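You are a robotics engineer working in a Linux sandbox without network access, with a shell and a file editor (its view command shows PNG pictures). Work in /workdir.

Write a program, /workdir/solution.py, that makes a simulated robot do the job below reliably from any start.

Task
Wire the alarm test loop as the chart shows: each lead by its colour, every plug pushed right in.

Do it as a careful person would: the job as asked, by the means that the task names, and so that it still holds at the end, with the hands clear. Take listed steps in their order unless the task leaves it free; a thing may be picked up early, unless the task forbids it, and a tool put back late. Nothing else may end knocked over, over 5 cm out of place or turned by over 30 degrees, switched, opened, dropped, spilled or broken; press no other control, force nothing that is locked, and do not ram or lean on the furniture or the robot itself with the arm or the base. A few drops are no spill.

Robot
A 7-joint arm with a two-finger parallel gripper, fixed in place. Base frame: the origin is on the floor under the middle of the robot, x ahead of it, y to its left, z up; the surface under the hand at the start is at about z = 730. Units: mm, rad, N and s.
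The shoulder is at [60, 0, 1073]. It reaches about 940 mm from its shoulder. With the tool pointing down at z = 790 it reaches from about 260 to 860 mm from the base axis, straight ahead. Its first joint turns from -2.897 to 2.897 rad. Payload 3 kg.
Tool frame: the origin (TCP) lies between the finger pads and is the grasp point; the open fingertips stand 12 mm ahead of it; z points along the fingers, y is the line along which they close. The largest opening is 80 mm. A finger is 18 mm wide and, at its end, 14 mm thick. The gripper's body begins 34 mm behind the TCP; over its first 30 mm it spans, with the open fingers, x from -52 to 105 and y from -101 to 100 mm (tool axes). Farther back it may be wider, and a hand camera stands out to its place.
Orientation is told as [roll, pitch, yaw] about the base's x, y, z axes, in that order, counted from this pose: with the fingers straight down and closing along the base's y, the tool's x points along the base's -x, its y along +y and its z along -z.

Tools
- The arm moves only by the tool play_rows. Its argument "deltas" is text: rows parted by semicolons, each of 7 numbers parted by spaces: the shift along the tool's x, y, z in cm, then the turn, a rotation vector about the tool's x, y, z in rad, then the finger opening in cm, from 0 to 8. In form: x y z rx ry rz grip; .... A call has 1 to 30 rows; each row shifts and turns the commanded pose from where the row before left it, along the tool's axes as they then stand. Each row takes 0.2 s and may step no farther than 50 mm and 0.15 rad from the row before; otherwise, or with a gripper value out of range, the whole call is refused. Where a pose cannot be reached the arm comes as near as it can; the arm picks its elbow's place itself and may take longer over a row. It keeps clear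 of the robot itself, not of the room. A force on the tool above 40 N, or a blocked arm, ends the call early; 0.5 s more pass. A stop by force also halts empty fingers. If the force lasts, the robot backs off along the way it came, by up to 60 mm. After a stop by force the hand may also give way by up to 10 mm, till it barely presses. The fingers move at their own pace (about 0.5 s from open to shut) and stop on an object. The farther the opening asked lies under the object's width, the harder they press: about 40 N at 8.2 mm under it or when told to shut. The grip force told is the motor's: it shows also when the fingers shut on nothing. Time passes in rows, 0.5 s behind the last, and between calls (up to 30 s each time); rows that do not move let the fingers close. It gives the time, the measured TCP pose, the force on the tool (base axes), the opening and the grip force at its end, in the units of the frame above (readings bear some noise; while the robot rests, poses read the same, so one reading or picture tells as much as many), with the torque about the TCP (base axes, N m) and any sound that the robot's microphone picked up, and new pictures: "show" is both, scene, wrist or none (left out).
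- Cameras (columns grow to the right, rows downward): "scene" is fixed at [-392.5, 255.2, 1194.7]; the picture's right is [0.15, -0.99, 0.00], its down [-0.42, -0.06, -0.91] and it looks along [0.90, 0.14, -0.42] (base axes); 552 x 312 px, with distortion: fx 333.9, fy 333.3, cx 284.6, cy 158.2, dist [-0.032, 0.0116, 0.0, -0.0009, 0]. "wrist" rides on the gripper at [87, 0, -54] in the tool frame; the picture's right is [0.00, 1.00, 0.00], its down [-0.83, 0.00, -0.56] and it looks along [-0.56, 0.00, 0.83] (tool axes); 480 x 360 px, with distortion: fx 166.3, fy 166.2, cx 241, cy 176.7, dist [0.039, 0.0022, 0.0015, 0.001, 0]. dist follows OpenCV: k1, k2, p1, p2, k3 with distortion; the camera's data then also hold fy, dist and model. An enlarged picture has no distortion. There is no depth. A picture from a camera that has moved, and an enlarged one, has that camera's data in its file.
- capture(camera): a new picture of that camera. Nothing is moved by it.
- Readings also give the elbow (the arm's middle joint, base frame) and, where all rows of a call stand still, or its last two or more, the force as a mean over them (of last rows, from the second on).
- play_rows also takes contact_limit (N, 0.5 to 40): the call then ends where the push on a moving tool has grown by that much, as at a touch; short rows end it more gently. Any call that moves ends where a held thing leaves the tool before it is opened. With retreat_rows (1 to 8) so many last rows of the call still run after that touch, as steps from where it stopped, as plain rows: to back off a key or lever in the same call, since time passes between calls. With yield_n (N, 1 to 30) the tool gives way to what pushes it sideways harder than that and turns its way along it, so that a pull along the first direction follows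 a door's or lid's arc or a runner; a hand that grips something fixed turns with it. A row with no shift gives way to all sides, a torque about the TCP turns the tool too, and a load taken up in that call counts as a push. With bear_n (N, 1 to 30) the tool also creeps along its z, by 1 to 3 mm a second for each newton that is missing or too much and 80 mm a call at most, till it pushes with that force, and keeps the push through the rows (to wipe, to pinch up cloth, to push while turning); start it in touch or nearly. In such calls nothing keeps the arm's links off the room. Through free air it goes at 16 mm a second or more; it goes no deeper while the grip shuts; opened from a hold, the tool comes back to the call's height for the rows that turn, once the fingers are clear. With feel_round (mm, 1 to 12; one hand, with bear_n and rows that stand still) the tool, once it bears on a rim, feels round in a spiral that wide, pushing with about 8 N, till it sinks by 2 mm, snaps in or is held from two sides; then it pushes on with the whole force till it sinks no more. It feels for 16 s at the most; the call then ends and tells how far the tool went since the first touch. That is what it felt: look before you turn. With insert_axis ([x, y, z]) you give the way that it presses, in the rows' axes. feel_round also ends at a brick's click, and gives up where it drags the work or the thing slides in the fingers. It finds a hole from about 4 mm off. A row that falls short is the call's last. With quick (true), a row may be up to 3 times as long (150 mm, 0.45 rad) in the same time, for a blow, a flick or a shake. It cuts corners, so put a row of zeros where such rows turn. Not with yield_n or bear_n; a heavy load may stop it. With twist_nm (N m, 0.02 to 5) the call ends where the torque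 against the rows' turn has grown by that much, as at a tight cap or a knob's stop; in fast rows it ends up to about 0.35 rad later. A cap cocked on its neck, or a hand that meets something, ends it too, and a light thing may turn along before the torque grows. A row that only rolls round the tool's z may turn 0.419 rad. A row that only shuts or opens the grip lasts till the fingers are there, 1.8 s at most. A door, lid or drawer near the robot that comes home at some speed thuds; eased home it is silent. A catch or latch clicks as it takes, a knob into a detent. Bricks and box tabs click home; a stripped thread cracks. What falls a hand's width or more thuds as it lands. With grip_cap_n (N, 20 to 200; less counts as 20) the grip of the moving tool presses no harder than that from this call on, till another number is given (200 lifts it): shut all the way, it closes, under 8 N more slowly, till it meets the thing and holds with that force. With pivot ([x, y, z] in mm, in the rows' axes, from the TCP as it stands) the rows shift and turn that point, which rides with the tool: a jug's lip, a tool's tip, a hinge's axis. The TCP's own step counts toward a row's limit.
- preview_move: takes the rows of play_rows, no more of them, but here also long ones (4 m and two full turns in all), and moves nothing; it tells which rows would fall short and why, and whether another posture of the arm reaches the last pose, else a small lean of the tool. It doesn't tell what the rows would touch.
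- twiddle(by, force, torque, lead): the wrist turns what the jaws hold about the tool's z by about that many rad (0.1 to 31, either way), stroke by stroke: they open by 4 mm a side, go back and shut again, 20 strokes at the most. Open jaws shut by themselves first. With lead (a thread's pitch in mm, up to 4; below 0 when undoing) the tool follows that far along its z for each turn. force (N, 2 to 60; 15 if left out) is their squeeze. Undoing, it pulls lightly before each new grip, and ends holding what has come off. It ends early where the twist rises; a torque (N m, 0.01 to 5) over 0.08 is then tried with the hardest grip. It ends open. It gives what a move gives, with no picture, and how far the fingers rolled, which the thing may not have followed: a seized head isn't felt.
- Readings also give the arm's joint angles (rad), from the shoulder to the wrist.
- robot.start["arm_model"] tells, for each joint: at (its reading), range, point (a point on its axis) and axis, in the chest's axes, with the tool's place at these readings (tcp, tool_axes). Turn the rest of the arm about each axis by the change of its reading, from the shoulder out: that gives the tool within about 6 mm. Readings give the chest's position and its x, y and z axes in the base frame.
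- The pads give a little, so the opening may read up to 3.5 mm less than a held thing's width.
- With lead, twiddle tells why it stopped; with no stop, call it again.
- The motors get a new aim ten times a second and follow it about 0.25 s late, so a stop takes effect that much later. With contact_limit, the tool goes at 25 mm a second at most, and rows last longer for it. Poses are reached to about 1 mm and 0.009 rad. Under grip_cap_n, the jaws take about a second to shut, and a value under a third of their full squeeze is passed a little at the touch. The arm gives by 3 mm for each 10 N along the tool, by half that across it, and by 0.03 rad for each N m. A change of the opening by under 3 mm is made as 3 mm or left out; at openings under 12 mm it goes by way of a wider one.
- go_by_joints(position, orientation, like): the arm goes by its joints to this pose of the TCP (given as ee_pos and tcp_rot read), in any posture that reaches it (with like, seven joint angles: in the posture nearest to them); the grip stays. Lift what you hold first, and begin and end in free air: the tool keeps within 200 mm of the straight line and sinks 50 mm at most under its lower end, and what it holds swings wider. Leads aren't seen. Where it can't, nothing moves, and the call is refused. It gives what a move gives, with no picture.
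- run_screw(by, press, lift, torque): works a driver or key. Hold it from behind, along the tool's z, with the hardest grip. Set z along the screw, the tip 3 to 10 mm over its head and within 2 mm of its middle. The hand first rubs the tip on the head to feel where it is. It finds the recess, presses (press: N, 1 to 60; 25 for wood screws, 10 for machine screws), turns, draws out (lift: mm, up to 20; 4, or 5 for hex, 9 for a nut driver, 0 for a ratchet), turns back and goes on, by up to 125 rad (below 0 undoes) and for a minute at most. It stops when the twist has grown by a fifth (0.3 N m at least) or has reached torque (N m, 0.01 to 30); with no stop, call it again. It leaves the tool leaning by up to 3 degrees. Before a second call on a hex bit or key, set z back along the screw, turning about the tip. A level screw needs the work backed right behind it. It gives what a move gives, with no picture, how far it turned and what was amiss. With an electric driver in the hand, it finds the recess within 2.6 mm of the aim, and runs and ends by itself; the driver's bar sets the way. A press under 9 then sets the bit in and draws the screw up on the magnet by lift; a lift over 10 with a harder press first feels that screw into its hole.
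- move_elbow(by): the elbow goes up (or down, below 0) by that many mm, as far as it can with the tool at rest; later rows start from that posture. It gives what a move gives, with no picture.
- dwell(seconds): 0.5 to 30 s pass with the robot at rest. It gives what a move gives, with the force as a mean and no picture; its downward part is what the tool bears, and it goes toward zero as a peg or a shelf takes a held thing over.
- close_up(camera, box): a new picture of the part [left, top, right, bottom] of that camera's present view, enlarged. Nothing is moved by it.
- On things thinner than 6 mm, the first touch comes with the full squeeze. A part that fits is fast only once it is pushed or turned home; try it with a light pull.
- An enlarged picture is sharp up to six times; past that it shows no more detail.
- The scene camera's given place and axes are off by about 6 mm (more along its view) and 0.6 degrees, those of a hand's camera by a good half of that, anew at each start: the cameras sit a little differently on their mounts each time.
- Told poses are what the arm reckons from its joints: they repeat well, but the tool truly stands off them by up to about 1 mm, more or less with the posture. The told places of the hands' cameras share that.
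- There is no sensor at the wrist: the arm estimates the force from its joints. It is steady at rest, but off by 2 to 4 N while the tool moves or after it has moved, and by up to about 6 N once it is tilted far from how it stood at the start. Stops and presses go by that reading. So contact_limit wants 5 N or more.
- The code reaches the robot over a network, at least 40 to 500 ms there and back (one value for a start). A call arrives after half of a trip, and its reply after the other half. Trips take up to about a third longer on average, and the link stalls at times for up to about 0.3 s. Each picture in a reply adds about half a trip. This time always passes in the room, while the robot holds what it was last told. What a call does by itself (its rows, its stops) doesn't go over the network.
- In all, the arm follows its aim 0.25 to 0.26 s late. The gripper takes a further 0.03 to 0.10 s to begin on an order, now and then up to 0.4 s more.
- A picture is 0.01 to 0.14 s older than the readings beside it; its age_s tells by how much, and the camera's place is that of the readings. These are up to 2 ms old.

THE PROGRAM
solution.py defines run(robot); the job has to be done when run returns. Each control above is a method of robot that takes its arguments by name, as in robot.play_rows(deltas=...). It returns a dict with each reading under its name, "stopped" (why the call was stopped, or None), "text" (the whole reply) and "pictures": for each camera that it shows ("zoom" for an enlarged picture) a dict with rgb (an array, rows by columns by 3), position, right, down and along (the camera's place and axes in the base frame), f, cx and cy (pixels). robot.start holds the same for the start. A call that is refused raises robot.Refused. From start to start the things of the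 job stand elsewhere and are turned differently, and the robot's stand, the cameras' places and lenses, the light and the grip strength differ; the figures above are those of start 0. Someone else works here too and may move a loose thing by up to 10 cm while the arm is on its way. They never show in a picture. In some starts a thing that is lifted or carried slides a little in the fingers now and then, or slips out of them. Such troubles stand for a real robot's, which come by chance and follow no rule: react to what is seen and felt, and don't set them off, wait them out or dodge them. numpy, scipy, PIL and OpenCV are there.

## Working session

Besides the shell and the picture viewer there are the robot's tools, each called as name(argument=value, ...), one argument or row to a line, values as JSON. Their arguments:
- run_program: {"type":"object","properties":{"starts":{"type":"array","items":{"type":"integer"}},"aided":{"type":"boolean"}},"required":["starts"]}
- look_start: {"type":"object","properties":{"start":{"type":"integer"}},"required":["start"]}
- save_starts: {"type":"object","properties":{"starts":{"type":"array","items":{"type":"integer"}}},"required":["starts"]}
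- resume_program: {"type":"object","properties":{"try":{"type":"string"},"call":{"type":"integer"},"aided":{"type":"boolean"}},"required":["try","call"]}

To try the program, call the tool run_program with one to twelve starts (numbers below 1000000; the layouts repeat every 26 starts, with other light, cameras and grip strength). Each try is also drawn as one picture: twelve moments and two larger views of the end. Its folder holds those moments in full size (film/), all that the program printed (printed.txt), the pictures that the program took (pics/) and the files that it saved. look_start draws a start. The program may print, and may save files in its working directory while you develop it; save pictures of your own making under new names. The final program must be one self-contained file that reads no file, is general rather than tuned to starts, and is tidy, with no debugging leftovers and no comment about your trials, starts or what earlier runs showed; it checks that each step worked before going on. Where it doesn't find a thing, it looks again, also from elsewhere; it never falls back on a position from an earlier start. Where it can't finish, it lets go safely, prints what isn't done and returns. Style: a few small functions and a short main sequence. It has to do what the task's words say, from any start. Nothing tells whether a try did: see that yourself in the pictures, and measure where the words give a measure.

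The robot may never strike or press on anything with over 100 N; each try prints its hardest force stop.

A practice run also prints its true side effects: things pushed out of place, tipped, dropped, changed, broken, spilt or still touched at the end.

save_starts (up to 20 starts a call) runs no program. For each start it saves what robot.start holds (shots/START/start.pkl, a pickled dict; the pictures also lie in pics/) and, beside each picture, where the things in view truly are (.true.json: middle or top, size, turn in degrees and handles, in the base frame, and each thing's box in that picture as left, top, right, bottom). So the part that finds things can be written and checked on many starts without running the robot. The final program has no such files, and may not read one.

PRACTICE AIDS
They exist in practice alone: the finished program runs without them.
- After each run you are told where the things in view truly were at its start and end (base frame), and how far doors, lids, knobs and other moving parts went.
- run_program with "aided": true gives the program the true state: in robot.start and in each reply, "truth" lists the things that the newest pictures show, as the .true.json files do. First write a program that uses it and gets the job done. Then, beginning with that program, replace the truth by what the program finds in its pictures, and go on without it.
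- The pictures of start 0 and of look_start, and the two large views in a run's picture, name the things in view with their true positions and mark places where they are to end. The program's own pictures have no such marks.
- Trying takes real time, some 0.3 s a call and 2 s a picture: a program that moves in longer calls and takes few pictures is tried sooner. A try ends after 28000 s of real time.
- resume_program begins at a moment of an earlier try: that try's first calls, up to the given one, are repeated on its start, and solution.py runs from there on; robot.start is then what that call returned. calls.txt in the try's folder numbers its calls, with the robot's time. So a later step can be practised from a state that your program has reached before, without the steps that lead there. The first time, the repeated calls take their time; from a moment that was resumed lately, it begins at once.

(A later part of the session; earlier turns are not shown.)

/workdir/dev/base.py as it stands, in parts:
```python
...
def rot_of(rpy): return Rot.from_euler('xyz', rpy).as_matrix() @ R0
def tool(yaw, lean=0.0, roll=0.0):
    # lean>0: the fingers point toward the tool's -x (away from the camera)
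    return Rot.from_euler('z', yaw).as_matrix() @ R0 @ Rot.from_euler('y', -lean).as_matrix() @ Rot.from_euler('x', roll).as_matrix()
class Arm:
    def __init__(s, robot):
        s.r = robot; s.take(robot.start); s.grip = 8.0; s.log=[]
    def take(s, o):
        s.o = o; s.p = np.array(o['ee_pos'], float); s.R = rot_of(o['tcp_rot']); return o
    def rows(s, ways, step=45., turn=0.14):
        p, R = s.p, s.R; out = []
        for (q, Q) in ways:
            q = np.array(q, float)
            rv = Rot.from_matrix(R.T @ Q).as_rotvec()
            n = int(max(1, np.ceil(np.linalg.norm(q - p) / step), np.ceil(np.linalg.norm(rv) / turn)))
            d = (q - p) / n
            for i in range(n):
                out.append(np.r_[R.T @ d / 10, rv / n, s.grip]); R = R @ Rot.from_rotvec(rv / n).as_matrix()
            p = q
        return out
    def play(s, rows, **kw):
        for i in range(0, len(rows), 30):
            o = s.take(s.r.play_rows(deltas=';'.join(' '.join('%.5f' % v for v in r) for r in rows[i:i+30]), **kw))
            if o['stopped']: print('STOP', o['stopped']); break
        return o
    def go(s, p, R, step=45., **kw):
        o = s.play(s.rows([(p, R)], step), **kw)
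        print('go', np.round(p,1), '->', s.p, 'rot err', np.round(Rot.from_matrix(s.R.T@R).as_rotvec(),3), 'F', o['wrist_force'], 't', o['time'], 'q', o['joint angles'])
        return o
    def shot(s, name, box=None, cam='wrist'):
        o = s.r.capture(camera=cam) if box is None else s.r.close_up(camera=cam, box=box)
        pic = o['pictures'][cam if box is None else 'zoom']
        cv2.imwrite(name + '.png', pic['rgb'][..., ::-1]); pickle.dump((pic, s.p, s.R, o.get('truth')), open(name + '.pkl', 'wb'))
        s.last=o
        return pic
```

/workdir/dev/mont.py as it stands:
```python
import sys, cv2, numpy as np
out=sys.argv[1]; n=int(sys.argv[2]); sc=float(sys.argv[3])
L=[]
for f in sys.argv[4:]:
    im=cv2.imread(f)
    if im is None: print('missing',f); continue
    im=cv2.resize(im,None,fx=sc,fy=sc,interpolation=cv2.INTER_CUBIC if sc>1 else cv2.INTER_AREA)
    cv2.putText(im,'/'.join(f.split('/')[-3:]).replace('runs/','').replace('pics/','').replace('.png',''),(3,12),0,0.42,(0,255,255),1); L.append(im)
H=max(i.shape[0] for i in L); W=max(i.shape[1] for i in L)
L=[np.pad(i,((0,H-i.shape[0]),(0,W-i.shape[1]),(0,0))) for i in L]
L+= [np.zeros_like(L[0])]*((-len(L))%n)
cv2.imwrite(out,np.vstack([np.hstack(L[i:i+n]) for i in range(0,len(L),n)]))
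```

```bash
cd /workdir; cat >> dev/base.py <<'EOF'
def proj(pic,P):
    P=np.asarray(P,float); d=P-pic['position']; z=d@pic['along']; x=d@pic['right']/z; y=d@pic['down']/z
    if 'dist' in pic:
        k1,k2,p1,p2,k3=pic['dist']; r=x*x+y*y; g=1+r*(k1+r*(k2+r*k3))
        x,y=x*g+2*p1*x*y+p2*(r+2*x*x), y*g+p1*(r+2*y*y)+2*p2*x*y
    return np.stack([pic['cx']+pic['f']*x, pic['cy']+pic.get('fy',pic['f'])*y],-1)
def sample(pic,P):
    uv=proj(pic,P).astype(np.float32); return cv2.remap(pic['rgb'],uv[...,0],uv[...,1],cv2.INTER_LINEAR)
def tri(rs):
    A=sum(np.eye(3)-np.outer(d,d) for o,d in rs); b=sum((np.eye(3)-np.outer(d,d))@o for o,d in rs)
    p=np.linalg.solve(A,b); return p,[round(np.linalg.norm(np.cross(p-o,d)),2) for o,d in rs]
def zoom_at(a,name,P,w):
    pic=dict(a.r.start['pictures']['wrist']); R0_=rot_of(a.r.start['tcp_rot']); T=a.R@R0_.T
    pic['position']=a.p+T@(pic['position']-np.array(a.r.start['ee_pos']))
    for k in ('right','down','along'): pic[k]=T@pic[k]
    u,v=proj(pic,P); h=w*.75
    l=int(np.clip(u-w/2,0,480-w)); t=int(np.clip(v-h/2,0,360-h))
    return a.shot(name,[l,t,l+w,t+int(h)])
def disc(pic,P):
    g=np.arange(-22,22.01,.2); X,Z=np.meshgrid(g,g)
    im=sample(pic,P+np.stack([X,0*X,Z],-1)).astype(np.float32).mean(-1)
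    t=np.arange(-10,10.01,.2); r=np.hypot(*np.meshgrid(t,t)); T=np.clip((r-7)/.4+.5,0,1).astype(np.float32)
    s=cv2.matchTemplate(im,T,cv2.TM_CCOEFF_NORMED); j,i=np.unravel_index(s.argmax(),s.shape)
    Q=P+np.array([g[i+50],0,g[j+50]]); d=Q-pic['position']; return (pic['position'],d/np.linalg.norm(d)),s.max()
def plugs(o,col): return [(t['centre'],t['yaw'],t['tilt']) for t in o['truth'] if t['name']==col+' plug']
EOF
cat dev/base.py > solution.py; cat >> solution.py <<'EOF'
def run(robot):
    a = Arm(robot)
    L=np.radians(10)
    a.grip=3
    c=np.array([555,344,737.])+[9,0,0]*np.array([-1,0,0])
    R=tool(0,L)
    a.go(c+[0,0,80],R); a.shot('g0')
    a.go(c+[0,0,20],R); zoom_at(a,'g1',c,120)
    a.go(c+[0,0,7.2],R,step=5); zoom_at(a,'g2',c,120)
    a.grip=0; o=a.play([[0,0,0,0,0,0,0]]*3); print(o['text']); zoom_at(a,'g3',c,80)
    a.go(c+[0,0,60],R,step=20); zoom_at(a,'g4',a.p+[15,0,-7],80)
    S=np.array([651.,520.5,760]); R=tool(np.pi/2,L)
    a.go(S+[0,-120,60],R,step=25); a.shot('i0'); r0=disc(zoom_at(a,'i0z',S,80),S)
    a.go(S+[40,-70,25],R,step=25);  r1=disc(zoom_at(a,'i1z',S,80),S)
    a.go(S+[-40,-70,25],R,step=25);  r2=disc(zoom_at(a,'i2z',S,80),S)
    S,res=tri([r0[0],r1[0],r2[0]]); print('socket',S,res,r0[1],r1[1],r2[1])
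    a.go(S+[0,-55,7],R,step=15); zoom_at(a,'i3z',S+[0,-35,0],80); print(plugs(a.last,'blue'))
    o=a.take(robot.play_rows(deltas='0 0 0 0 0 0 0;'*2+'0 0 0 0 0 0 0',bear_n=20,feel_round=5,insert_axis=list(a.R.T@[0,1,0]))); print(o['text'])
    zoom_at(a,'i4z',S+[0,-20,0],80); print(plugs(a.last,'blue'))
    a.grip=2.6; o=a.play([[0,0,0,0,0,0,2.6]]*3); print(o['text'])
    a.go(a.p+[0,-5,50],R,step=15); zoom_at(a,'i5z',S+[0,-20,0],80); print(plugs(a.last,'blue'))
    a.go([500,380,950],tool(np.pi/2,0)); a.shot('end')
EOF
```

```text
(no output)
```

run_program(
  starts=[0],
  aided=true,
)

```text
start 0: the program ran to its end; ended at 32 s after 26 calls; force stops 0; side effects: none; picture: runs/006_start0/film.png
truly, at the start (base frame, mm): red lead middle [317.0, 433.0, 733.0]; red plug middle [84.0, 392.0, 737.0], turned 100.0 degrees; red plug middle [550.0, 471.0, 737.0], turned 100.0 degrees; yellow lead middle [479.0, 299.0, 733.0]; yellow plug middle [243.0, 290.0, 737.0], turned 92.0 degrees; yellow plug middle [714.0, 310.0, 737.0], turned 92.0 degrees; green lead middle [422.0, 488.0, 733.0]; green plug middle [186.0, 478.0, 737.0], turned 93.0 degrees; green plug middle [658.0, 499.0, 737.0], turned 93.0 degrees; blue lead middle [319.0, 343.0, 733.0]; blue plug middle [83.0, 343.0, 737.0], turned 90.0 degrees; blue plug middle [555.0, 344.0, 737.0], turned 90.0 degrees; orange lead middle [413.0, 411.0, 733.0]; orange plug middle [178.0, 381.0, 737.0], turned 98.0 degrees; orange plug middle [646.0, 443.0, 737.0], turned 98.0 degrees; yellow dust cap middle [-15.0, 370.0, 744.0], turned 0.0 degrees
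truly, at the end (base frame, mm): red lead middle [317.0, 433.0, 733.0]; red plug middle [84.0, 392.0, 737.0], turned 100.0 degrees; red plug middle [550.0, 471.0, 737.0], turned 100.0 degrees; yellow lead middle [478.0, 294.0, 733.0]; yellow plug middle [243.0, 290.0, 737.0], turned 92.0 degrees; yellow plug middle [713.0, 310.0, 737.0], turned 96.0 degrees; green lead middle [422.0, 488.0, 733.0]; green plug middle [186.0, 478.0, 737.0], turned 93.0 degrees; green plug middle [658.0, 499.0, 737.0], turned 93.0 degrees; blue lead middle [523.0, 350.0, 738.0]; blue plug middle [304.0, 320.0, 737.0], turned 86.0 degrees; blue plug middle [647.0, 507.0, 761.0], turned -179.0 degrees; orange lead middle [413.0, 411.0, 733.0]; orange plug middle [178.0, 381.0, 737.0], turned 98.0 degrees; orange plug middle [646.0, 443.0, 737.0], turned 98.0 degrees
2 -0.002 -0.003] F [-0.5, 1.5, -1.1] t 8.9 q [0.853, 0.567, -0.218, 2.133, 0.017, 0.318, 0.665]
go [651.  400.5 820. ] -> [652.1 401.2 820.2] rot err [-0.004  0.005  0.002] F [-0.3, -1.0, -1.1] t 12.2 q [0.258, 0.831, 0.37, 1.588, -0.183, 0.674, -0.932]
go [691.  450.5 785. ] -> [690.9 451.  784. ] rot err [ 0.004 -0.004 -0.002] F [-1.8, 0.0, -0.8] t 14.0 q [0.375, 1.098, 0.333, 1.175, -0.201, 0.819, -0.918]
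go [611.  450.5 785. ] -> [610.  449.6 785.3] rot err [ 0.004 -0.004 -0.002] F [-1.3, -1.3, 0.4] t 15.8 q [0.365, 0.885, 0.346, 1.592, -0.213, 0.613, -0.824]
socket [648.84005104 499.87817302 767.18292818] [np.float64(9.13), np.float64(4.53), np.float64(5.72)] 0.52153367 0.43413115 0.29977953
go [648.8 444.9 774.2] -> [649.  445.8 774.7] rot err [-0.002  0.001  0.001] F [0.1, 1.8, -2.0] t 17.3 q [0.356, 0.986, 0.34, 1.429, -0.211, 0.672, -0.876]
[([304.0, 320.0, 737.0], 88.0, 90), ([648.0, 454.0, 767.0], 179.0, 91)]
time: 26.6
ee_pos: [648.2, 497.3, 769.1]
tcp_rot: [0.002, -0.171, 1.572]
wrist_force: [-0.6, 1.3, -3.8]
mean force: [-1.37, -6.53, -0.88]
wrist_torque: [0.01, -0.2, -0.19]
finger_gap: 12.9
grasp_force: 39.7
joint angles: [0.452, 1.1, 0.328, 1.216, -0.216, 0.764, -0.831]
elbow: [333.3, 163.0, 1147.0]
joints allow a turn about the tool's z of: [3.316, -3.142]
the tool went since the first touch: [-1.7, 20.6, -4.9]
chest position: [0.1, 0.2, 1073.0]
chest axes: [[1.0, 0.0001, -0.0001], [-0.0001, 1.0, -0.0001], [0.0001, 0.0001, 1.0]]
stopped in row 3: it sank and bears again, or is held from two sides; the commanded pose is now the measured one
[([304.0, 320.0, 737.0], 86.0, 90), ([647.0, 507.0, 761.0], -179.0, 89)]
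time: 28.4
ee_pos: [648.5, 496.2, 769.0]
tcp_rot: [0.002, -0.171, 1.574]
wrist_force: [-1.7, 0.0, -1.6]
mean force: [-1.57, 0.29, -1.76]
wrist_torque: [-0.18, -0.12, -0.08]
finger_gap: 25.7
grasp_force: 0.1
joint angles: [0.45, 1.098, 0.328, 1.218, -0.216, 0.763, -0.831]
elbow: [333.9, 162.0, 1147.2]
joints allow a turn about the tool's z of: [3.316, -3.142]
chest position: [-0.0, 0.1, 1073.0]
chest axes: [[1.0, 0.0, 0.0], [0.0, 1.0, 0.0], [0.0, 0.0, 1.0]]
go [648.5 491.2 819. ] -> [648.1 491.3 818.5] rot err [ 0.002 -0.004  0.002] F [-1.2, -1.0, -3.1] t 29.8 q [0.426, 0.99, 0.347, 1.286, -0.206, 0.806, -0.829]
[([304.0, 320.0, 737.0], 86.0, 90), ([647.0, 507.0, 761.0], -179.0, 90)]
go [500 380 950] -> [499.8 379.8 949.9] rot err [-0.004  0.004 -0.004] F [-1.5, 1.0, -0.5] t 32.1 q [0.309, 0.265, 0.415, 2.082, -0.147, 0.817, -0.756]
```

```bash
cd /workdir; d=runs/006_start0; head -32 $d/printed.txt | cut -c1-200; python3 dev/mont.py dev/m.png 4 1 $d/{g0,g1,g2,g3,g4,i0z,i1z,i2z,i3z,i4z,i5z,end}.png
```

```text
go [546. 344. 817.] -> [546.5 343.5 816.5] rot err [-0.004 -0.006 -0.003] F [-0.6, -1.2, -1.2] t 2.8 q [0.862, 0.522, -0.227, 2.138, 0.012, 0.361, 0.663]
go [546. 344. 757.] -> [546.2 343.7 757.3] rot err [0.001 0.    0.006] F [-2.0, 0.9, -1.5] t 4.1 q [0.833, 0.665, -0.192, 2.1, 0.031, 0.251, 0.654]
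go [546.  344.  744.2] -> [545.6 344.8 744.6] rot err [-0.001  0.008 -0.005] F [-0.4, -0.5, 0.6] t 5.7 q [0.838, 0.698, -0.194, 2.089, 0.035, 0.222, 0.668]
time: 7.4
ee_pos: [545.6, 344.8, 744.4]
tcp_rot: [0.0, -0.183, -0.003]
wrist_force: [-0.5, -0.9, 0.3]
mean force: [-0.38, -0.8, 0.3]
wrist_torque: [0.14, -0.1, 0.16]
finger_gap: 12.9
grasp_force: 39.7
joint angles: [0.838, 0.7, -0.194, 2.089, 0.035, 0.222, 0.668]
elbow: [248.9, 187.0, 1262.8]
joints allow a turn about the tool's z of: [2.094, -5.061]
chest position: [-0.0, 0.1, 1073.0]
chest axes: [[1.0, 0.0, 0.0], [0.0, 1.0, 0.0], [0.0, 0.0, 1.0]]
go [546. 344. 797.] -> [545.7 343.  796.9] rot err [-0.002 -0.002 -0.003] F [-0.5, 1.5, -1.1] t 8.9 q [0.853, 0.567, -0.218, 2.133, 0.017, 0.318, 0.665]
go [651.  400.5 820. ] -> [652.1 401.2 820.2] rot err [-0.004  0.005  0.002] F [-0.3, -1.0, -1.1] t 12.2 q [0.258, 0.831, 0.37, 1.588, -0.183, 0.674, -0.932]
go [691.  450.5 785. ] -> [690.9 451.  784. ] rot err [ 0.004 -0.004 -0.002] F [-1.8, 0.0, -0.8] t 14.0 q [0.375, 1.098, 0.333, 1.175, -0.201, 0.819, -0.918]
go [611.  450.5 785. ] -> [610.  449.6 785.3] rot err [ 0.004 -0.004 -0.002] F [-1.3, -1.3, 0.4] t 15.8 q [0.365, 0.885, 0.346, 1.592, -0.213, 0.613, -0.824]
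socket [648.84005104 499.87817302 767.18292818] [np.float64(9.13), np.float64(4.53), np.float64(5.72)] 0.52153367 0.43413115 0.29977953
go [648.8 444.9 774.2] -> [649.  445.8 774.7] rot err [-0.002  0.001  0.001] F [0.1, 1.8, -2.0] t 17.3 q [0.356, 0.986, 0.34, 1.429, -0.211, 0.672, -0.876]
[([304.0, 320.0, 737.0], 88.0, 90), ([648.0, 454.0, 767.0], 179.0, 91)]
time: 26.6
ee_pos: [648.2, 497.3, 769.1]
tcp_rot: [0.002, -0.171, 1.572]
wrist_force: [-0.6, 1.3, -3.8]
mean force: [-1.37, -6.53, -0.88]
wrist_torque: [0.01, -0.2, -0.19]
finger_gap: 12.9
grasp_force: 39.7
joint angles: [0.452, 1.1, 0.328, 1.216, -0.216, 0.764, -0.831]
```

View /workdir/dev/m.png

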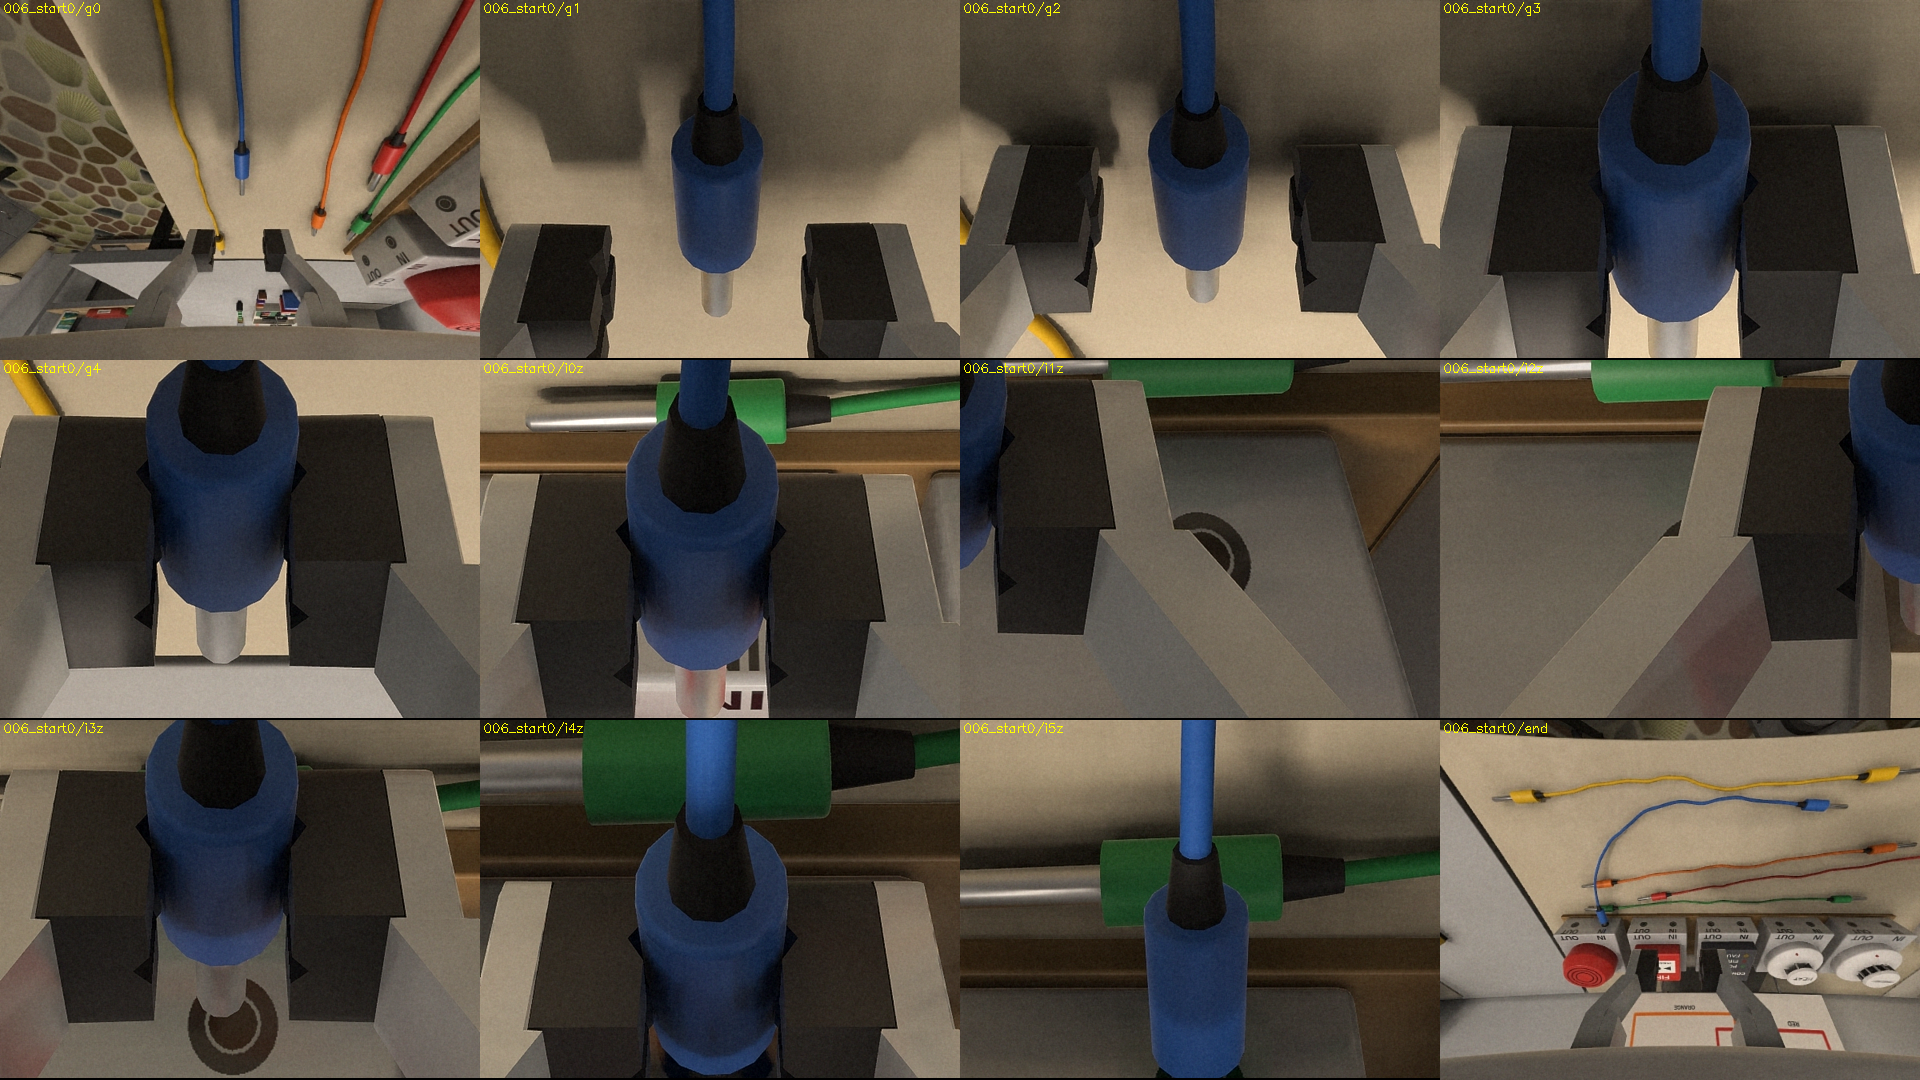

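```bash
cd /workdir; cat runs/006_start0/calls.txt | tr '\n' ';'; cat dev/base.py > solution.py; cat >> solution.py <<'EOF'
CAM=None
def zoom_at(a,name,P,w):
    pic=dict(position=a.p+a.R@[87,0,-54],right=a.R@[0,1,0],down=a.R@[-.826,0,-.563],along=a.R@[-.563,0,.826],f=166.3,cx=241,cy=177)
    u,v=proj(pic,P); h=w*.75
    l=int(np.clip(u-w/2,0,480-w)); t=int(np.clip(v-h/2,0,360-h))
    return a.shot(name,[l,t,l+w,t+int(h)])
def push(a,n,d):
    for i in range(n):
        o=a.play([np.r_[a.R.T@[0,d/10,0],0,0,0,0]]+[[0]*7]*2); print(a.p,o['tcp_rot'],o['mean force'],o['text'].split('\n')[-1][:150])
        if o['mean force'][1]<-28: break
def run(robot):
    a = Arm(robot); a.grip=0
    L=np.radians(10)
    push(a,10,2)
    zoom_at(a,'h0',a.p+[0,15,-7],80); print(plugs(a.last,'blue'))
    a.go(a.p-[0,4,0],a.R)
    a.grip=2.6; o=a.play([[0,0,0,0,0,0,2.6]]*3)
    a.go(a.p+[0,-5,50],a.R,step=15); zoom_at(a,'h1',[647,510,761],80); print(plugs(a.last,'blue'))
    a.go(a.p+[-80,0,30],a.R,step=25); zoom_at(a,'h2',[647,510,761],60)
    a.go([500,380,950],tool(np.pi/2,0)); a.shot('h3'); P=plugs(a.last,'blue'); print(P)
    c=np.array(P[0][0]); yaw=np.radians(P[0][1]+90); u=np.array([np.cos(yaw),np.sin(yaw),0]); c=c-11*u
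    R=tool(yaw,L); a.grip=3
    a.go(c+[0,0,60],R); a.go(c+[0,0,7.2],R,step=15)
    a.grip=0; o=a.play([[0,0,0,0,0,0,0]]*3)
    a.go(c+[0,0,60],R,step=20)
    S=np.array([647-58.,520.5,761]); R=tool(np.pi/2,L)
    a.go(S+[0,-80,40],R,step=25)
    a.go(S+[0,-50,7],R,step=15); zoom_at(a,'j0',S+[0,-10,0],80); print(plugs(a.last,'blue'))
    push(a,22,2)
    zoom_at(a,'j1',a.p+[0,15,-7],80); print(plugs(a.last,'blue'))
    a.go(a.p-[0,4,0],a.R)
    a.grip=2.6; o=a.play([[0,0,0,0,0,0,2.6]]*3)
    a.go(a.p+[0,-5,50],a.R,step=15); zoom_at(a,'j2',S,80); print(plugs(a.last,'blue'))
    a.go([500,380,950],tool(np.pi/2,0)); a.shot('j3'); a.shot('j4',cam='scene')
EOF
```

```text
1 2.8 s play_rows;2 3.0 s capture;3 4.1 s play_rows;4 4.3 s close_up;5 5.7 s play_rows;6 5.8 s close_up;7 7.4 s play_rows;8 7.5 s close_up;9 8.9 s play_rows;10 9.1 s close_up;11 12.2 s play_rows;12 12.4 s capture;13 12.7 s close_up;14 14.0 s play_rows;15 14.2 s close_up;16 15.8 s play_rows;17 15.9 s close_up;18 17.3 s play_rows;19 17.4 s close_up;20 26.6 s play_rows;21 26.8 s close_up;22 28.4 s play_rows;23 29.8 s play_rows;24 30.0 s close_up;25 32.1 s play_rows;26 32.2 s capture;
```

resume_program(
  try="006_start0",
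  call=20,
  aided=true,
)

```text
start 0: the program ran to its end; ended at 78 s after 43 calls; force stops 0; side effects: none; picture: runs/007_start0/film.png
truly, at the start (base frame, mm): red lead middle [317.0, 433.0, 733.0]; red plug middle [84.0, 392.0, 737.0], turned 100.0 degrees; red plug middle [550.0, 471.0, 737.0], turned 100.0 degrees; yellow lead middle [479.0, 299.0, 733.0]; yellow plug middle [243.0, 290.0, 737.0], turned 92.0 degrees; yellow plug middle [714.0, 310.0, 737.0], turned 92.0 degrees; green lead middle [422.0, 488.0, 733.0]; green plug middle [186.0, 478.0, 737.0], turned 93.0 degrees; green plug middle [658.0, 499.0, 737.0], turned 93.0 degrees; blue lead middle [319.0, 343.0, 733.0]; blue plug middle [83.0, 343.0, 737.0], turned 90.0 degrees; blue plug middle [555.0, 344.0, 737.0], turned 90.0 degrees; orange lead middle [413.0, 411.0, 733.0]; orange plug middle [178.0, 381.0, 737.0], turned 98.0 degrees; orange plug middle [646.0, 443.0, 737.0], turned 98.0 degrees; yellow dust cap middle [-15.0, 370.0, 744.0], turned 0.0 degrees
truly, at the end (base frame, mm): red lead middle [317.0, 433.0, 733.0]; red plug middle [84.0, 392.0, 737.0], turned 100.0 degrees; red plug middle [549.0, 471.0, 737.0], turned 100.0 degrees; yellow lead middle [479.0, 297.0, 733.0]; yellow plug middle [245.0, 289.0, 737.0], turned 100.0 degrees; yellow plug middle [714.0, 309.0, 737.0], turned 97.0 degrees; green lead middle [422.0, 488.0, 733.0]; green plug middle [186.0, 478.0, 737.0], turned 93.0 degrees; green plug middle [658.0, 499.0, 737.0], turned 93.0 degrees; blue lead middle [627.0, 374.0, 741.0]; blue plug middle [592.0, 485.0, 738.0], turned -13.0 degrees; blue plug middle [647.0, 516.0, 761.0], turned -179.0 degrees; orange lead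 middle [413.0, 411.0, 733.0]; orange plug middle [178.0, 381.0, 737.0], turned 98.0 degrees; orange plug middle [646.0, 443.0, 737.0], turned 98.0 degrees
 err [ 0.011 -0.004 -0.003] F [-3.1, -1.8, 7.1] t 51.9 q [0.286, 0.485, 0.463, 2.559, -0.344, 0.286, -1.998]
go [315. 319. 797.] -> [315.5 319.3 793.7] rot err [-0.004  0.003 -0.001] F [-1.8, 0.7, 0.1] t 54.7 q [0.112, 0.347, 0.665, 2.609, -0.204, 0.379, -2.098]
go [589.  440.5 801. ] -> [589.2 441.  801.4] rot err [-0.003  0.003  0.002] F [-3.3, -0.2, -1.3] t 57.7 q [0.497, 0.763, 0.195, 1.724, 0.012, 0.555, -0.949]
go [589.  470.5 768. ] -> [589.  470.5 768.1] rot err [ 0.001 -0.001 -0.004] F [-0.2, -0.5, -2.9] t 59.0 q [0.548, 0.881, 0.183, 1.604, -0.003, 0.559, -0.906]
[([588.0, 481.0, 760.0], 1.0, 91), ([647.0, 516.0, 761.0], -179.0, 90)]
[588.6 472.3 768.3] [0.002, -0.174, 1.567] [-1.42, -1.15, -1.45] chest axes: [[1.0, 0.0, 0.0], [0.0, 1.0, 0.0], [0.0, 0.0, 1.0]]
[588.4 473.9 768.3] [0.002, -0.174, 1.567] [-1.43, -0.52, -0.5] chest axes: [[1.0, 0.0, 0.0], [0.0, 1.0, 0.0], [0.0, 0.0, 1.0]]
[589.3 475.6 768.4] [0.002, -0.174, 1.567] [-3.19, -1.59, -1.24] chest axes: [[1.0, 0.0, 0.0], [0.0, 1.0, 0.0], [0.0, 0.0, 1.0]]
[589.3 475.8 768.5] [0.002, -0.173, 1.567] [-4.42, -7.74, -0.08] chest axes: [[1.0, 0.0, 0.0], [0.0, 1.0, 0.0002], [0.0, -0.0002, 1.0]]
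[589.4 475.9 768.5] [0.004, -0.171, 1.567] [-5.46, -12.38, 0.79] chest axes: [[1.0, 0.0, 0.0001], [0.0, 1.0, 0.0003], [-0.0001, -0.0003, 1.0]]
[589.5 475.9 768.4] [0.004, -0.171, 1.567] [-5.94, -14.93, 1.19] chest axes: [[1.0, 0.0, 0.0001], [0.0, 1.0, 0.0004], [-0.0001, -0.0004, 1.0]]
[589.8 476.  768.5] [0.007, -0.167, 1.571] [-6.8, -20.53, 1.41] chest axes: [[1.0, 0.0, 0.0001], [0.0, 1.0, 0.0005], [-0.0001, -0.0005, 1.0]]
[590.1 475.9 768.3] [0.007, -0.166, 1.571] [-7.9, -25.11, 2.27] chest axes: [[1.0, 0.0, 0.0002], [0.0, 1.0, 0.0006], [-0.0002, -0.0006, 1.0]]
[590.5 476.  767.9] [0.007, -0.164, 1.571] [-8.19, -29.14, 2.72] chest axes: [[1.0, 0.0, 0.0002], [0.0, 1.0, 0.0007], [-0.0002, -0.0007, 1.0]]
[([590.0, 487.0, 760.0], 1.0, 91), ([647.0, 516.0, 761.0], -179.0, 90)]
go [590.5 472.  767.9] -> [590.3 476.  767.8] rot err [-0.003  0.002 -0.004] F [-3.8, -21.7, 0.9] t 71.8 q [0.56, 0.897, 0.178, 1.569, -0.01, 0.583, -0.894]
go [590.2 470.6 818.2] -> [588.6 479.  818.1] rot err [-0.005  0.007  0.   ] F [-2.8, 1.1, -1.9] t 75.6 q [0.548, 0.794, 0.195, 1.613, -0.007, 0.635, -0.885]
[([592.0, 485.0, 738.0], -13.0, 89), ([647.0, 516.0, 761.0], -179.0, 90)]
go [500 380 950] -> [499.9 380.5 950.9] rot err [-0.004  0.007 -0.004] F [-0.5, 0.4, -1.3] t 77.5 q [0.536, 0.246, 0.183, 2.082, -0.056, 0.812, -0.815]
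```

```bash
cd /workdir; d=runs/007_start0; head -22 $d/printed.txt | cut -c1-130; python3 dev/mont.py dev/m.png 4 1 $d/{h0,h1,h2,h3,j0,j1,j2,j3}.png
```

```text
[648.1 497.2 769. ] [0.002, -0.169, 1.574] [-2.26, -3.17, -2.18] chest axes: [[1.0, 0.0, 0.0], [0.0, 1.0, 0.0001], [0.0, -0.0001, 
[648.1 497.2 769.1] [0.003, -0.169, 1.574] [-3.74, -8.25, -1.25] chest axes: [[1.0, 0.0, 0.0001], [0.0, 1.0, 0.0002], [-0.0001, -0
[648.3 497.3 769. ] [0.005, -0.168, 1.578] [-7.8, -14.92, 0.96] chest axes: [[1.0, 0.0, 0.0002], [0.0, 1.0, 0.0004], [-0.0002, -0.
[648.2 499.6 769.1] [0.005, -0.166, 1.578] [-7.84, -14.31, 0.85] chest axes: [[1.0, 0.0, 0.0002], [0.0, 1.0, 0.0003], [-0.0002, -0
[647.9 501.7 768.9] [0.005, -0.166, 1.578] [-7.58, -12.95, 1.04] chest axes: [[1.0, 0.0, 0.0002], [0.0, 1.0, 0.0003], [-0.0002, -0
[648.1 504.4 768.9] [0.005, -0.166, 1.576] [-6.49, -12.28, 0.73] chest axes: [[1.0, 0.0, 0.0002], [0.0, 1.0, 0.0003], [-0.0002, -0
[648.  506.6 768.9] [0.005, -0.166, 1.578] [-5.54, -11.72, -1.16] heard: snap
[648.  506.6 768.9] [0.005, -0.164, 1.578] [-8.25, -17.79, 0.37] chest axes: [[1.0, 0.0, 0.0002], [0.0, 1.0, 0.0004], [-0.0002, -0
[648.  506.7 768.9] [0.007, -0.164, 1.578] [-9.8, -22.67, 1.42] chest axes: [[1.0, 0.0, 0.0003], [0.0, 1.0, 0.0006], [-0.0003, -0.
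[648.1 506.7 768.9] [0.007, -0.16, 1.576] [-10.59, -26.65, 0.63] chest axes: [[1.0, 0.0, 0.0003], [0.0, 1.0, 0.0006], [-0.0003, -0
[([304.0, 320.0, 737.0], 85.0, 90), ([647.0, 516.0, 761.0], -179.0, 89)]
go [648.1 502.7 768.9] -> [648.  506.7 768.8] rot err [-0.002  0.002  0.002] F [-8.1, -17.6, 0.2] t 40.4 q [0.475, 1.131, 0.326, 1
go [648.  501.5 818.8] -> [647.6 506.9 819.3] rot err [-0.005  0.007 -0.002] F [-1.3, 0.5, -2.6] t 43.8 q [0.456, 1.023, 0.344, 1.
[([304.0, 320.0, 737.0], 85.0, 90), ([647.0, 516.0, 761.0], -179.0, 90)]
go [567.6 506.9 849.3] -> [568.1 506.8 849.9] rot err [-0.003  0.002  0.002] F [-1.9, 1.1, -1.3] t 45.5 q [0.449, 0.775, 0.374, 1.
go [500 380 950] -> [500.6 380.3 949.9] rot err [-0.    -0.005  0.003] F [-2.2, -0.8, -0.7] t 47.3 q [0.314, 0.271, 0.412, 2.07, -
[([304.0, 320.0, 737.0], 85.0, 90), ([647.0, 516.0, 761.0], -179.0, 90)]
go [315. 319. 797.] -> [313.5 319.7 798.7] rot err [-0.003  0.005  0.002] F [-1.3, 0.8, -1.8] t 50.5 q [0.113, 0.326, 0.675, 2.615
go [315.  319.  744.2] -> [315.1 319.  746.4] rot err [ 0.011 -0.004 -0.003] F [-3.1, -1.8, 7.1] t 51.9 q [0.286, 0.485, 0.463, 2.
go [315. 319. 797.] -> [315.5 319.3 793.7] rot err [-0.004  0.003 -0.001] F [-1.8, 0.7, 0.1] t 54.7 q [0.112, 0.347, 0.665, 2.609,
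go [589.  440.5 801. ] -> [589.2 441.  801.4] rot err [-0.003  0.003  0.002] F [-3.3, -0.2, -1.3] t 57.7 q [0.497, 0.763, 0.195, 1
go [589.  470.5 768. ] -> [589.  470.5 768.1] rot err [ 0.001 -0.001 -0.004] F [-0.2, -0.5, -2.9] t 59.0 q [0.548, 0.881, 0.183, 1
```

View /workdir/dev/m.png

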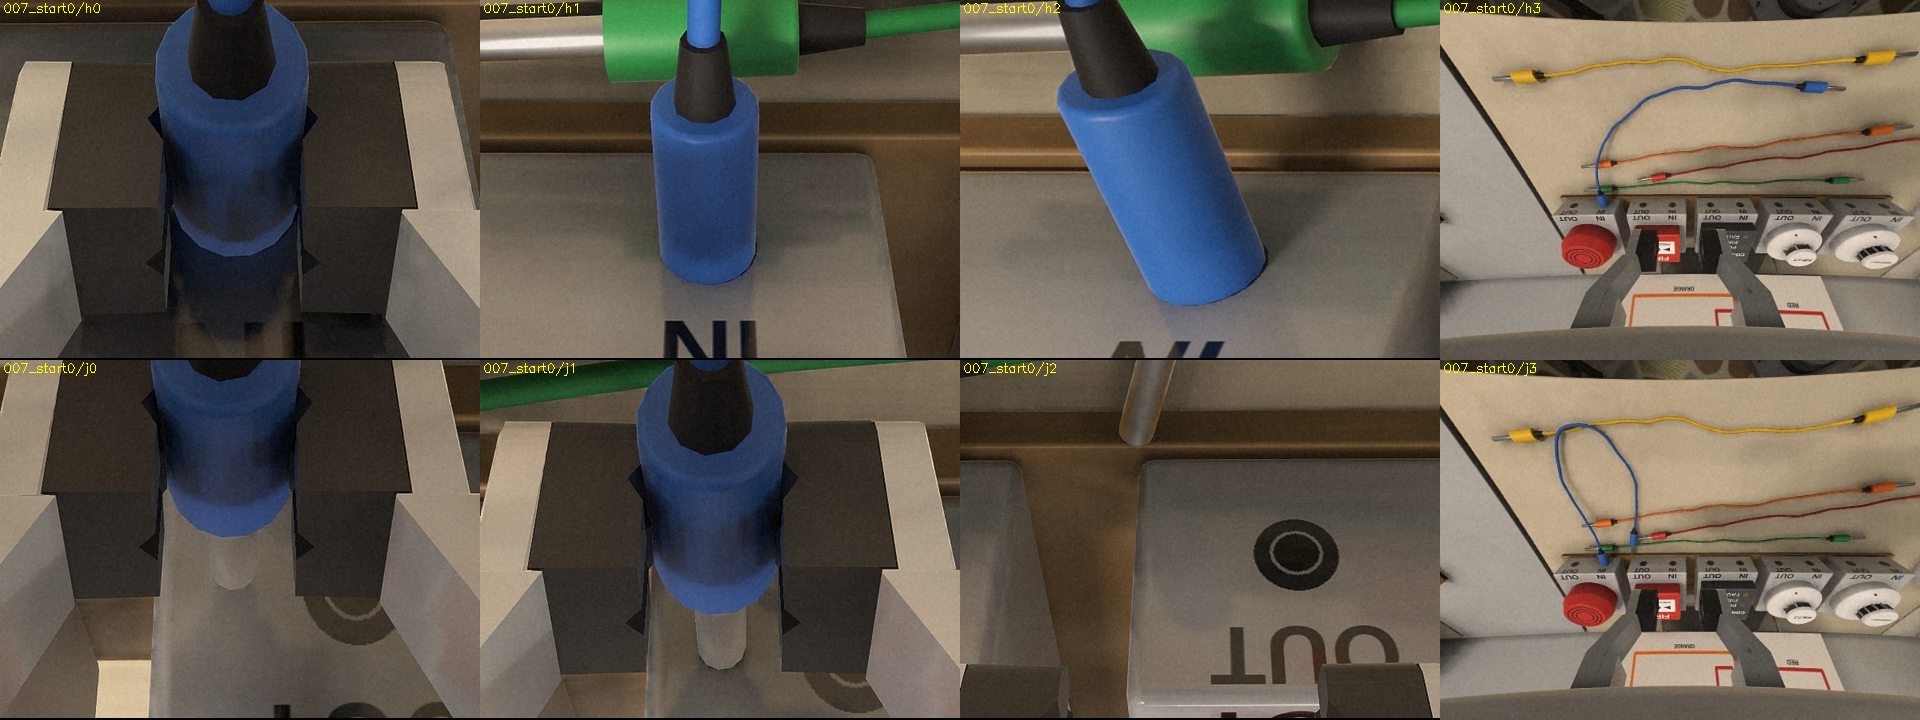

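```bash
cd /workdir; cat > dev/hand.py <<'EOF'
import numpy as np, itertools
exec(open('/workdir/dev/base.py').read())
def boxpts(lo,hi,s=4):
    g=[np.linspace(l,h,max(2,int(np.ceil((h-l)/s))+1)) for l,h in zip(lo,hi)]
    P=np.array(list(itertools.product(*g))); return P[((P==lo)|(P==hi)).any(1)]
body=np.vstack([boxpts([-21,-101,-100],[21,101,-34]),boxpts([-52,-22,-90],[-21,22,-45])])
def fingers(g): return np.vstack([boxpts([-9,g/2,-34],[9,g/2+14,12]),boxpts([-9,-g/2-14,-34],[9,-g/2,12]),boxpts([-10,-g/2-26,-34],[10,g/2+26,-22])])
def height(s): return np.where(s>40,108,np.where(s>15,78+np.maximum(0,s-30),np.where(s>0,58,-100)))
for al in (0,20,30,40,50,60,70):
    g=max(22,(14+6+18*np.sin(np.radians(al)))/np.cos(np.radians(al)))
    out=[]
    for le in (10,20,28):
        for ro in (0,8,15,20):
            best=999
            for sg in (1,-1):
                R=tool(np.radians(al),np.radians(le),sg*np.radians(ro))
                P=np.vstack([body,fingers(g)])@R.T
                P-= R@[0,0,9]; P[:,2]-=(P[:,2].min()-1)
                for d in range(0,130):
                    if (P[:,2]>height(P[:,1]-d+3)+3).all(): break
                best=min(best,d)
            out.append(best)
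    print(al,round(g),out[:4],out[4:8],out[8:])
EOF
python3 dev/hand.py
python3 - <<'EOF'
import re
s=open('/workdir/dev/base.py').read()
s=s.replace("""        s.r = robot; s.take(robot.start); s.grip = 8.0; s.log=[]""","""        s.r = robot; s.take(robot.start); s.grip = 8.0; s.cp, s.cR = s.p, s.R""")
s=s.replace("p, R = s.p, s.R; out = []","p, R = s.cp, s.cR; out = []")
s=s.replace("""            if o['stopped']: print('STOP', o['stopped']); break
""","""            for r in rows[i:i+30]:
                s.cp = s.cp + s.cR @ np.array(r[:3])*10; s.cR = s.cR @ Rot.from_rotvec(r[3:6]).as_matrix()
            if o['stopped']: print('STOP', o['stopped']); s.cp, s.cR = s.p, s.R; break
""")
s=s.replace("np.round(p,1), '->', s.p,","np.round(p,1), 'err', np.round(s.p-p,1),").replace(", 'q', o['joint angles'])",", 'gap', o['finger_gap'], [l for l in o['text'].split('\\n') if 'heard' in l])")
s+='''
def zoom_at(a,name,P,w):
    pic=dict(position=a.p+a.R@[87,0,-54],right=a.R@[0,1,0],down=a.R@[-.826,0,-.563],along=a.R@[-.563,0,.826],f=166.3,cx=241,cy=177)
    u,v=proj(pic,P); h=w*.75
    l=int(np.clip(u-w/2,0,480-w)); t=int(np.clip(v-h/2,0,360-h))
    return a.shot(name,[l,t,l+w,t+int(h)])
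def jaws(a,g,**kw):
    a.grip=g; o=a.play([[0,0,0,0,0,0,g]]*2,**kw); print('jaws',o['finger_gap'],o['grasp_force'],o['wrist_force']); return o
'''
open('/workdir/dev/base.py','w').write(s)
EOF
cat dev/base.py > solution.py; cat >> solution.py <<'EOF'
def run(robot):
    a = Arm(robot); D=np.radians
    a.grip=0
    R=tool(D(90),D(25))
    # rake: lowest edge is 3 mm behind the TCP
    x=645
    a.go([x,480,850],R); a.go([x,513,780],R,step=20); zoom_at(a,'r0',[x,499,737],160)
    a.go([x,513,748],R,step=3,contact_limit=8); zoom_at(a,'r1',[x,499,737],160); print(plugs(a.last,'green'))
    a.go([x,480,748],R,step=4); zoom_at(a,'r2',[x,480,737],160); print(plugs(a.last,'green'))
    a.go([x,480,800],R); zoom_at(a,'r3',[x,480,737],160); print(plugs(a.last,'green'))
    # oblique grasp of the left green plug
    c=np.array([186+10,478.5,737]); a.grip=5.6
    R=tool(D(180-57),D(25))
    a.go(c+[0,-30,120],R); a.go(c+[0,0,40],R,step=15); zoom_at(a,'o0',c,200)
    a.go(c+[0,0,12],R,step=3,contact_limit=8); zoom_at(a,'o1',c,200)
    for g in (4,2.8,1.8): jaws(a,g); print(plugs(a.o,'green'))
    zoom_at(a,'o2',c,200); print(plugs(a.last,'green'))
    a.go(c+[0,0,8.5],R,step=3,contact_limit=8); jaws(a,0); zoom_at(a,'o3',c,120); print(plugs(a.last,'green'))
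    for h in (100,200,300,400,480):
        a.go(c+[h*.3,-80,h],R,step=25); a.shot('l%d'%h,cam='scene'); print(plugs(a.last,'green'))
    a.shot('l_w')
EOF
```

```text
0 22 [104, 94, 75, 58] [104, 98, 75, 69] [104, 98, 78, 69]
20 28 [103, 81, 69, 42] [100, 82, 65, 50] [98, 82, 63, 50]
30 33 [98, 75, 60, 37] [93, 71, 54, 35] [90, 71, 53, 38]
40 41 [89, 68, 50, 34] [84, 61, 43, 33] [80, 55, 40, 32]
50 53 [79, 57, 39, 34] [72, 49, 34, 32] [67, 43, 32, 31]
60 71 [65, 45, 34, 33] [58, 36, 32, 30] [53, 34, 31, 28]
70 108 [50, 34, 32, 31] [43, 33, 29, 27] [36, 31, 27, 24]
```

run_program(
  starts=[0],
  aided=true,
)

```text
start 0: the program ran to its end; ended at 39 s after 32 calls; force stops 2, the hardest at 40 N; side effects: none; picture: runs/008_start0/film.png
truly, at the start (base frame, mm): red lead middle [317.0, 433.0, 733.0]; red plug middle [84.0, 392.0, 737.0], turned 100.0 degrees; red plug middle [550.0, 471.0, 737.0], turned 100.0 degrees; yellow lead middle [479.0, 299.0, 733.0]; yellow plug middle [243.0, 290.0, 737.0], turned 92.0 degrees; yellow plug middle [714.0, 310.0, 737.0], turned 92.0 degrees; green lead middle [422.0, 488.0, 733.0]; green plug middle [186.0, 478.0, 737.0], turned 93.0 degrees; green plug middle [658.0, 499.0, 737.0], turned 93.0 degrees; blue lead middle [319.0, 343.0, 733.0]; blue plug middle [83.0, 343.0, 737.0], turned 90.0 degrees; blue plug middle [555.0, 344.0, 737.0], turned 90.0 degrees; orange lead middle [413.0, 411.0, 733.0]; orange plug middle [178.0, 381.0, 737.0], turned 98.0 degrees; orange plug middle [646.0, 443.0, 737.0], turned 98.0 degrees; yellow dust cap middle [-15.0, 370.0, 744.0], turned 0.0 degrees
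truly, at the end (base frame, mm): red lead middle [317.0, 433.0, 733.0]; red plug middle [84.0, 392.0, 737.0], turned 100.0 degrees; red plug middle [550.0, 471.0, 737.0], turned 100.0 degrees; yellow lead middle [479.0, 299.0, 733.0]; yellow plug middle [243.0, 290.0, 737.0], turned 92.0 degrees; yellow plug middle [714.0, 310.0, 737.0], turned 92.0 degrees; green lead middle [412.0, 483.0, 733.0]; green plug middle [177.0, 479.0, 737.0], turned 84.0 degrees; green plug middle [648.0, 497.0, 737.0], turned 92.0 degrees; blue lead middle [319.0, 343.0, 733.0]; blue plug middle [83.0, 343.0, 737.0], turned 90.0 degrees; blue plug middle [555.0, 344.0, 737.0], turned 90.0 degrees; orange lead middle [413.0, 411.0, 733.0]; orange plug middle [178.0, 381.0, 737.0], turned 98.0 degrees; orange plug middle [646.0, 443.0, 737.0], turned 98.0 degrees
 [0.7 0.1 0.4] rot err [ 0.001 -0.003 -0.002] F [-1.2, 0.7, 0.4] t 11.3 gap 0.0 []
[([186.0, 478.0, 737.0], 93.0, 90), ([658.0, 499.0, 737.0], 92.0, 90)]
go [645 480 800] err [ 1.4 -0.4 -0.1] rot err [ 0.001 -0.003 -0.002] F [-1.5, 1.0, -2.5] t 13.4 gap 0.0 []
[([187.0, 477.0, 737.0], 93.0, 90), ([658.0, 499.0, 737.0], 92.0, 90)]
go [196.  448.5 857. ] err [ 0.4 -1.  -0.6] rot err [-0.005 -0.     0.   ] F [0.7, 0.4, -3.1] t 16.5 gap 55.8 []
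go [196.  478.5 777. ] err [ 0.2 -1.  -0.8] rot err [-0.002  0.002  0.   ] F [-0.7, -0.4, -1.9] t 18.4 gap 55.8 []
STOP stopped in row 10: the force on the tool changed by as much as was asked; the commanded pose now lies on the row's line, as far along as the tool got
go [196.  478.5 749. ] err [ 1.1 -1.   3.2] rot err [-0.004  0.002 -0.002] F [0.3, -1.7, 0.6] t 21.5 gap 55.8 []
jaws 39.8 0.1 [0.5, -0.5, -0.7]
[([187.0, 477.0, 737.0], 93.0, 90), ([658.0, 499.0, 737.0], 92.0, 90)]
jaws 28.1 0.3 [-1.1, -0.3, -0.8]
[([185.0, 479.0, 737.0], 86.0, 90), ([656.0, 498.0, 737.0], 92.0, 90)]
jaws 18.3 0.2 [0.2, 1.5, 4.2]
[([182.0, 480.0, 737.0], 78.0, 90), ([652.0, 498.0, 737.0], 92.0, 90)]
[([182.0, 480.0, 737.0], 78.0, 90), ([652.0, 498.0, 737.0], 92.0, 90)]
STOP stopped in row 3: the force on the tool changed by as much as was asked; the commanded pose now lies on the row's line, as far along as the tool got
go [196.  478.5 745.5] err [ 2.  -1.8  9.2] rot err [ 0.002 -0.007 -0.003] F [0.1, 1.0, 0.8] t 27.1 gap 17.9 []
jaws 0.0 30.7 [1.6, 0.5, 6.3]
[([178.0, 482.0, 737.0], 84.0, 90), ([649.0, 500.0, 737.0], 92.0, 90)]
go [226.  398.5 837. ] err [-0.3 -0.2 -1.4] rot err [-0.     0.002  0.008] F [0.2, 0.5, -1.8] t 30.5 gap 0.0 []
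[([177.0, 479.0, 737.0], 84.0, 90), ([648.0, 497.0, 737.0], 92.0, 90)]
go [256.  398.5 937. ] err [ 0.   0.  -1.2] rot err [-0.001 -0.001  0.007] F [-1.6, 0.2, -2.2] t 32.5 gap 0.0 []
[([177.0, 479.0, 737.0], 84.0, 90), ([648.0, 497.0, 737.0], 92.0, 90)]
go [ 286.   398.5 1037. ] err [-0.1 -0.2 -1.5] rot err [ 0.001 -0.001  0.007] F [-1.4, -0.3, -1.2] t 34.5 gap 0.0 []
[([177.0, 479.0, 737.0], 84.0, 90), ([648.0, 497.0, 737.0], 92.0, 90)]
go [ 316.   398.5 1137. ] err [-0.6 -0.7 -1.3] rot err [ 0.001 -0.003  0.007] F [-0.9, 1.3, -1.9] t 36.4 gap 0.0 []
[([177.0, 479.0, 737.0], 84.0, 90), ([648.0, 497.0, 737.0], 92.0, 90)]
go [ 340.   398.5 1217. ] err [-0.3 -0.7 -1.9] rot err [0.005 0.002 0.001] F [-0.9, 0.5, -1.5] t 38.2 gap 0.0 []
[([177.0, 479.0, 737.0], 84.0, 90), ([648.0, 497.0, 737.0], 92.0, 90)]
```

```bash
cd /workdir; d=runs/008_start0; head -10 $d/printed.txt | cut -c1-200; python3 dev/mont.py dev/m.png 4 1 $d/{r0,r1,r2,r3,o0,o1,o2,o3}.png
```

```text
go [645 480 850] err [0.  0.8 0.7] rot err [-0.001 -0.003 -0.002] F [-0.9, 0.7, -1.7] t 4.0 gap 0.0 []
STOP stopped in row 4: the force on the tool passed its limit at 40 N (the readings are from after the stop); the commanded pose is now the measured one
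go [645 513 780] err [ 1.6 -5.7 13.2] rot err [ 0.001 -0.003 -0.002] F [-1.5, -1.7, -0.7] t 5.6 gap 0.0 []
STOP stopped in row 3: the force on the tool passed its limit at 40 N (the readings are from after the stop); the commanded pose is now the measured one
go [645 513 748] err [ 0.6 -5.8 41.4] rot err [ 0.001 -0.003 -0.002] F [0.0, 1.2, -0.7] t 7.1 gap 0.0 []
[([186.0, 478.0, 737.0], 93.0, 90), ([658.0, 499.0, 737.0], 93.0, 90)]
go [645 480 748] err [0.7 0.1 0.4] rot err [ 0.001 -0.003 -0.002] F [-1.2, 0.7, 0.4] t 11.3 gap 0.0 []
[([186.0, 478.0, 737.0], 93.0, 90), ([658.0, 499.0, 737.0], 92.0, 90)]
go [645 480 800] err [ 1.4 -0.4 -0.1] rot err [ 0.001 -0.003 -0.002] F [-1.5, 1.0, -2.5] t 13.4 gap 0.0 []
[([187.0, 477.0, 737.0], 93.0, 90), ([658.0, 499.0, 737.0], 92.0, 90)]
```

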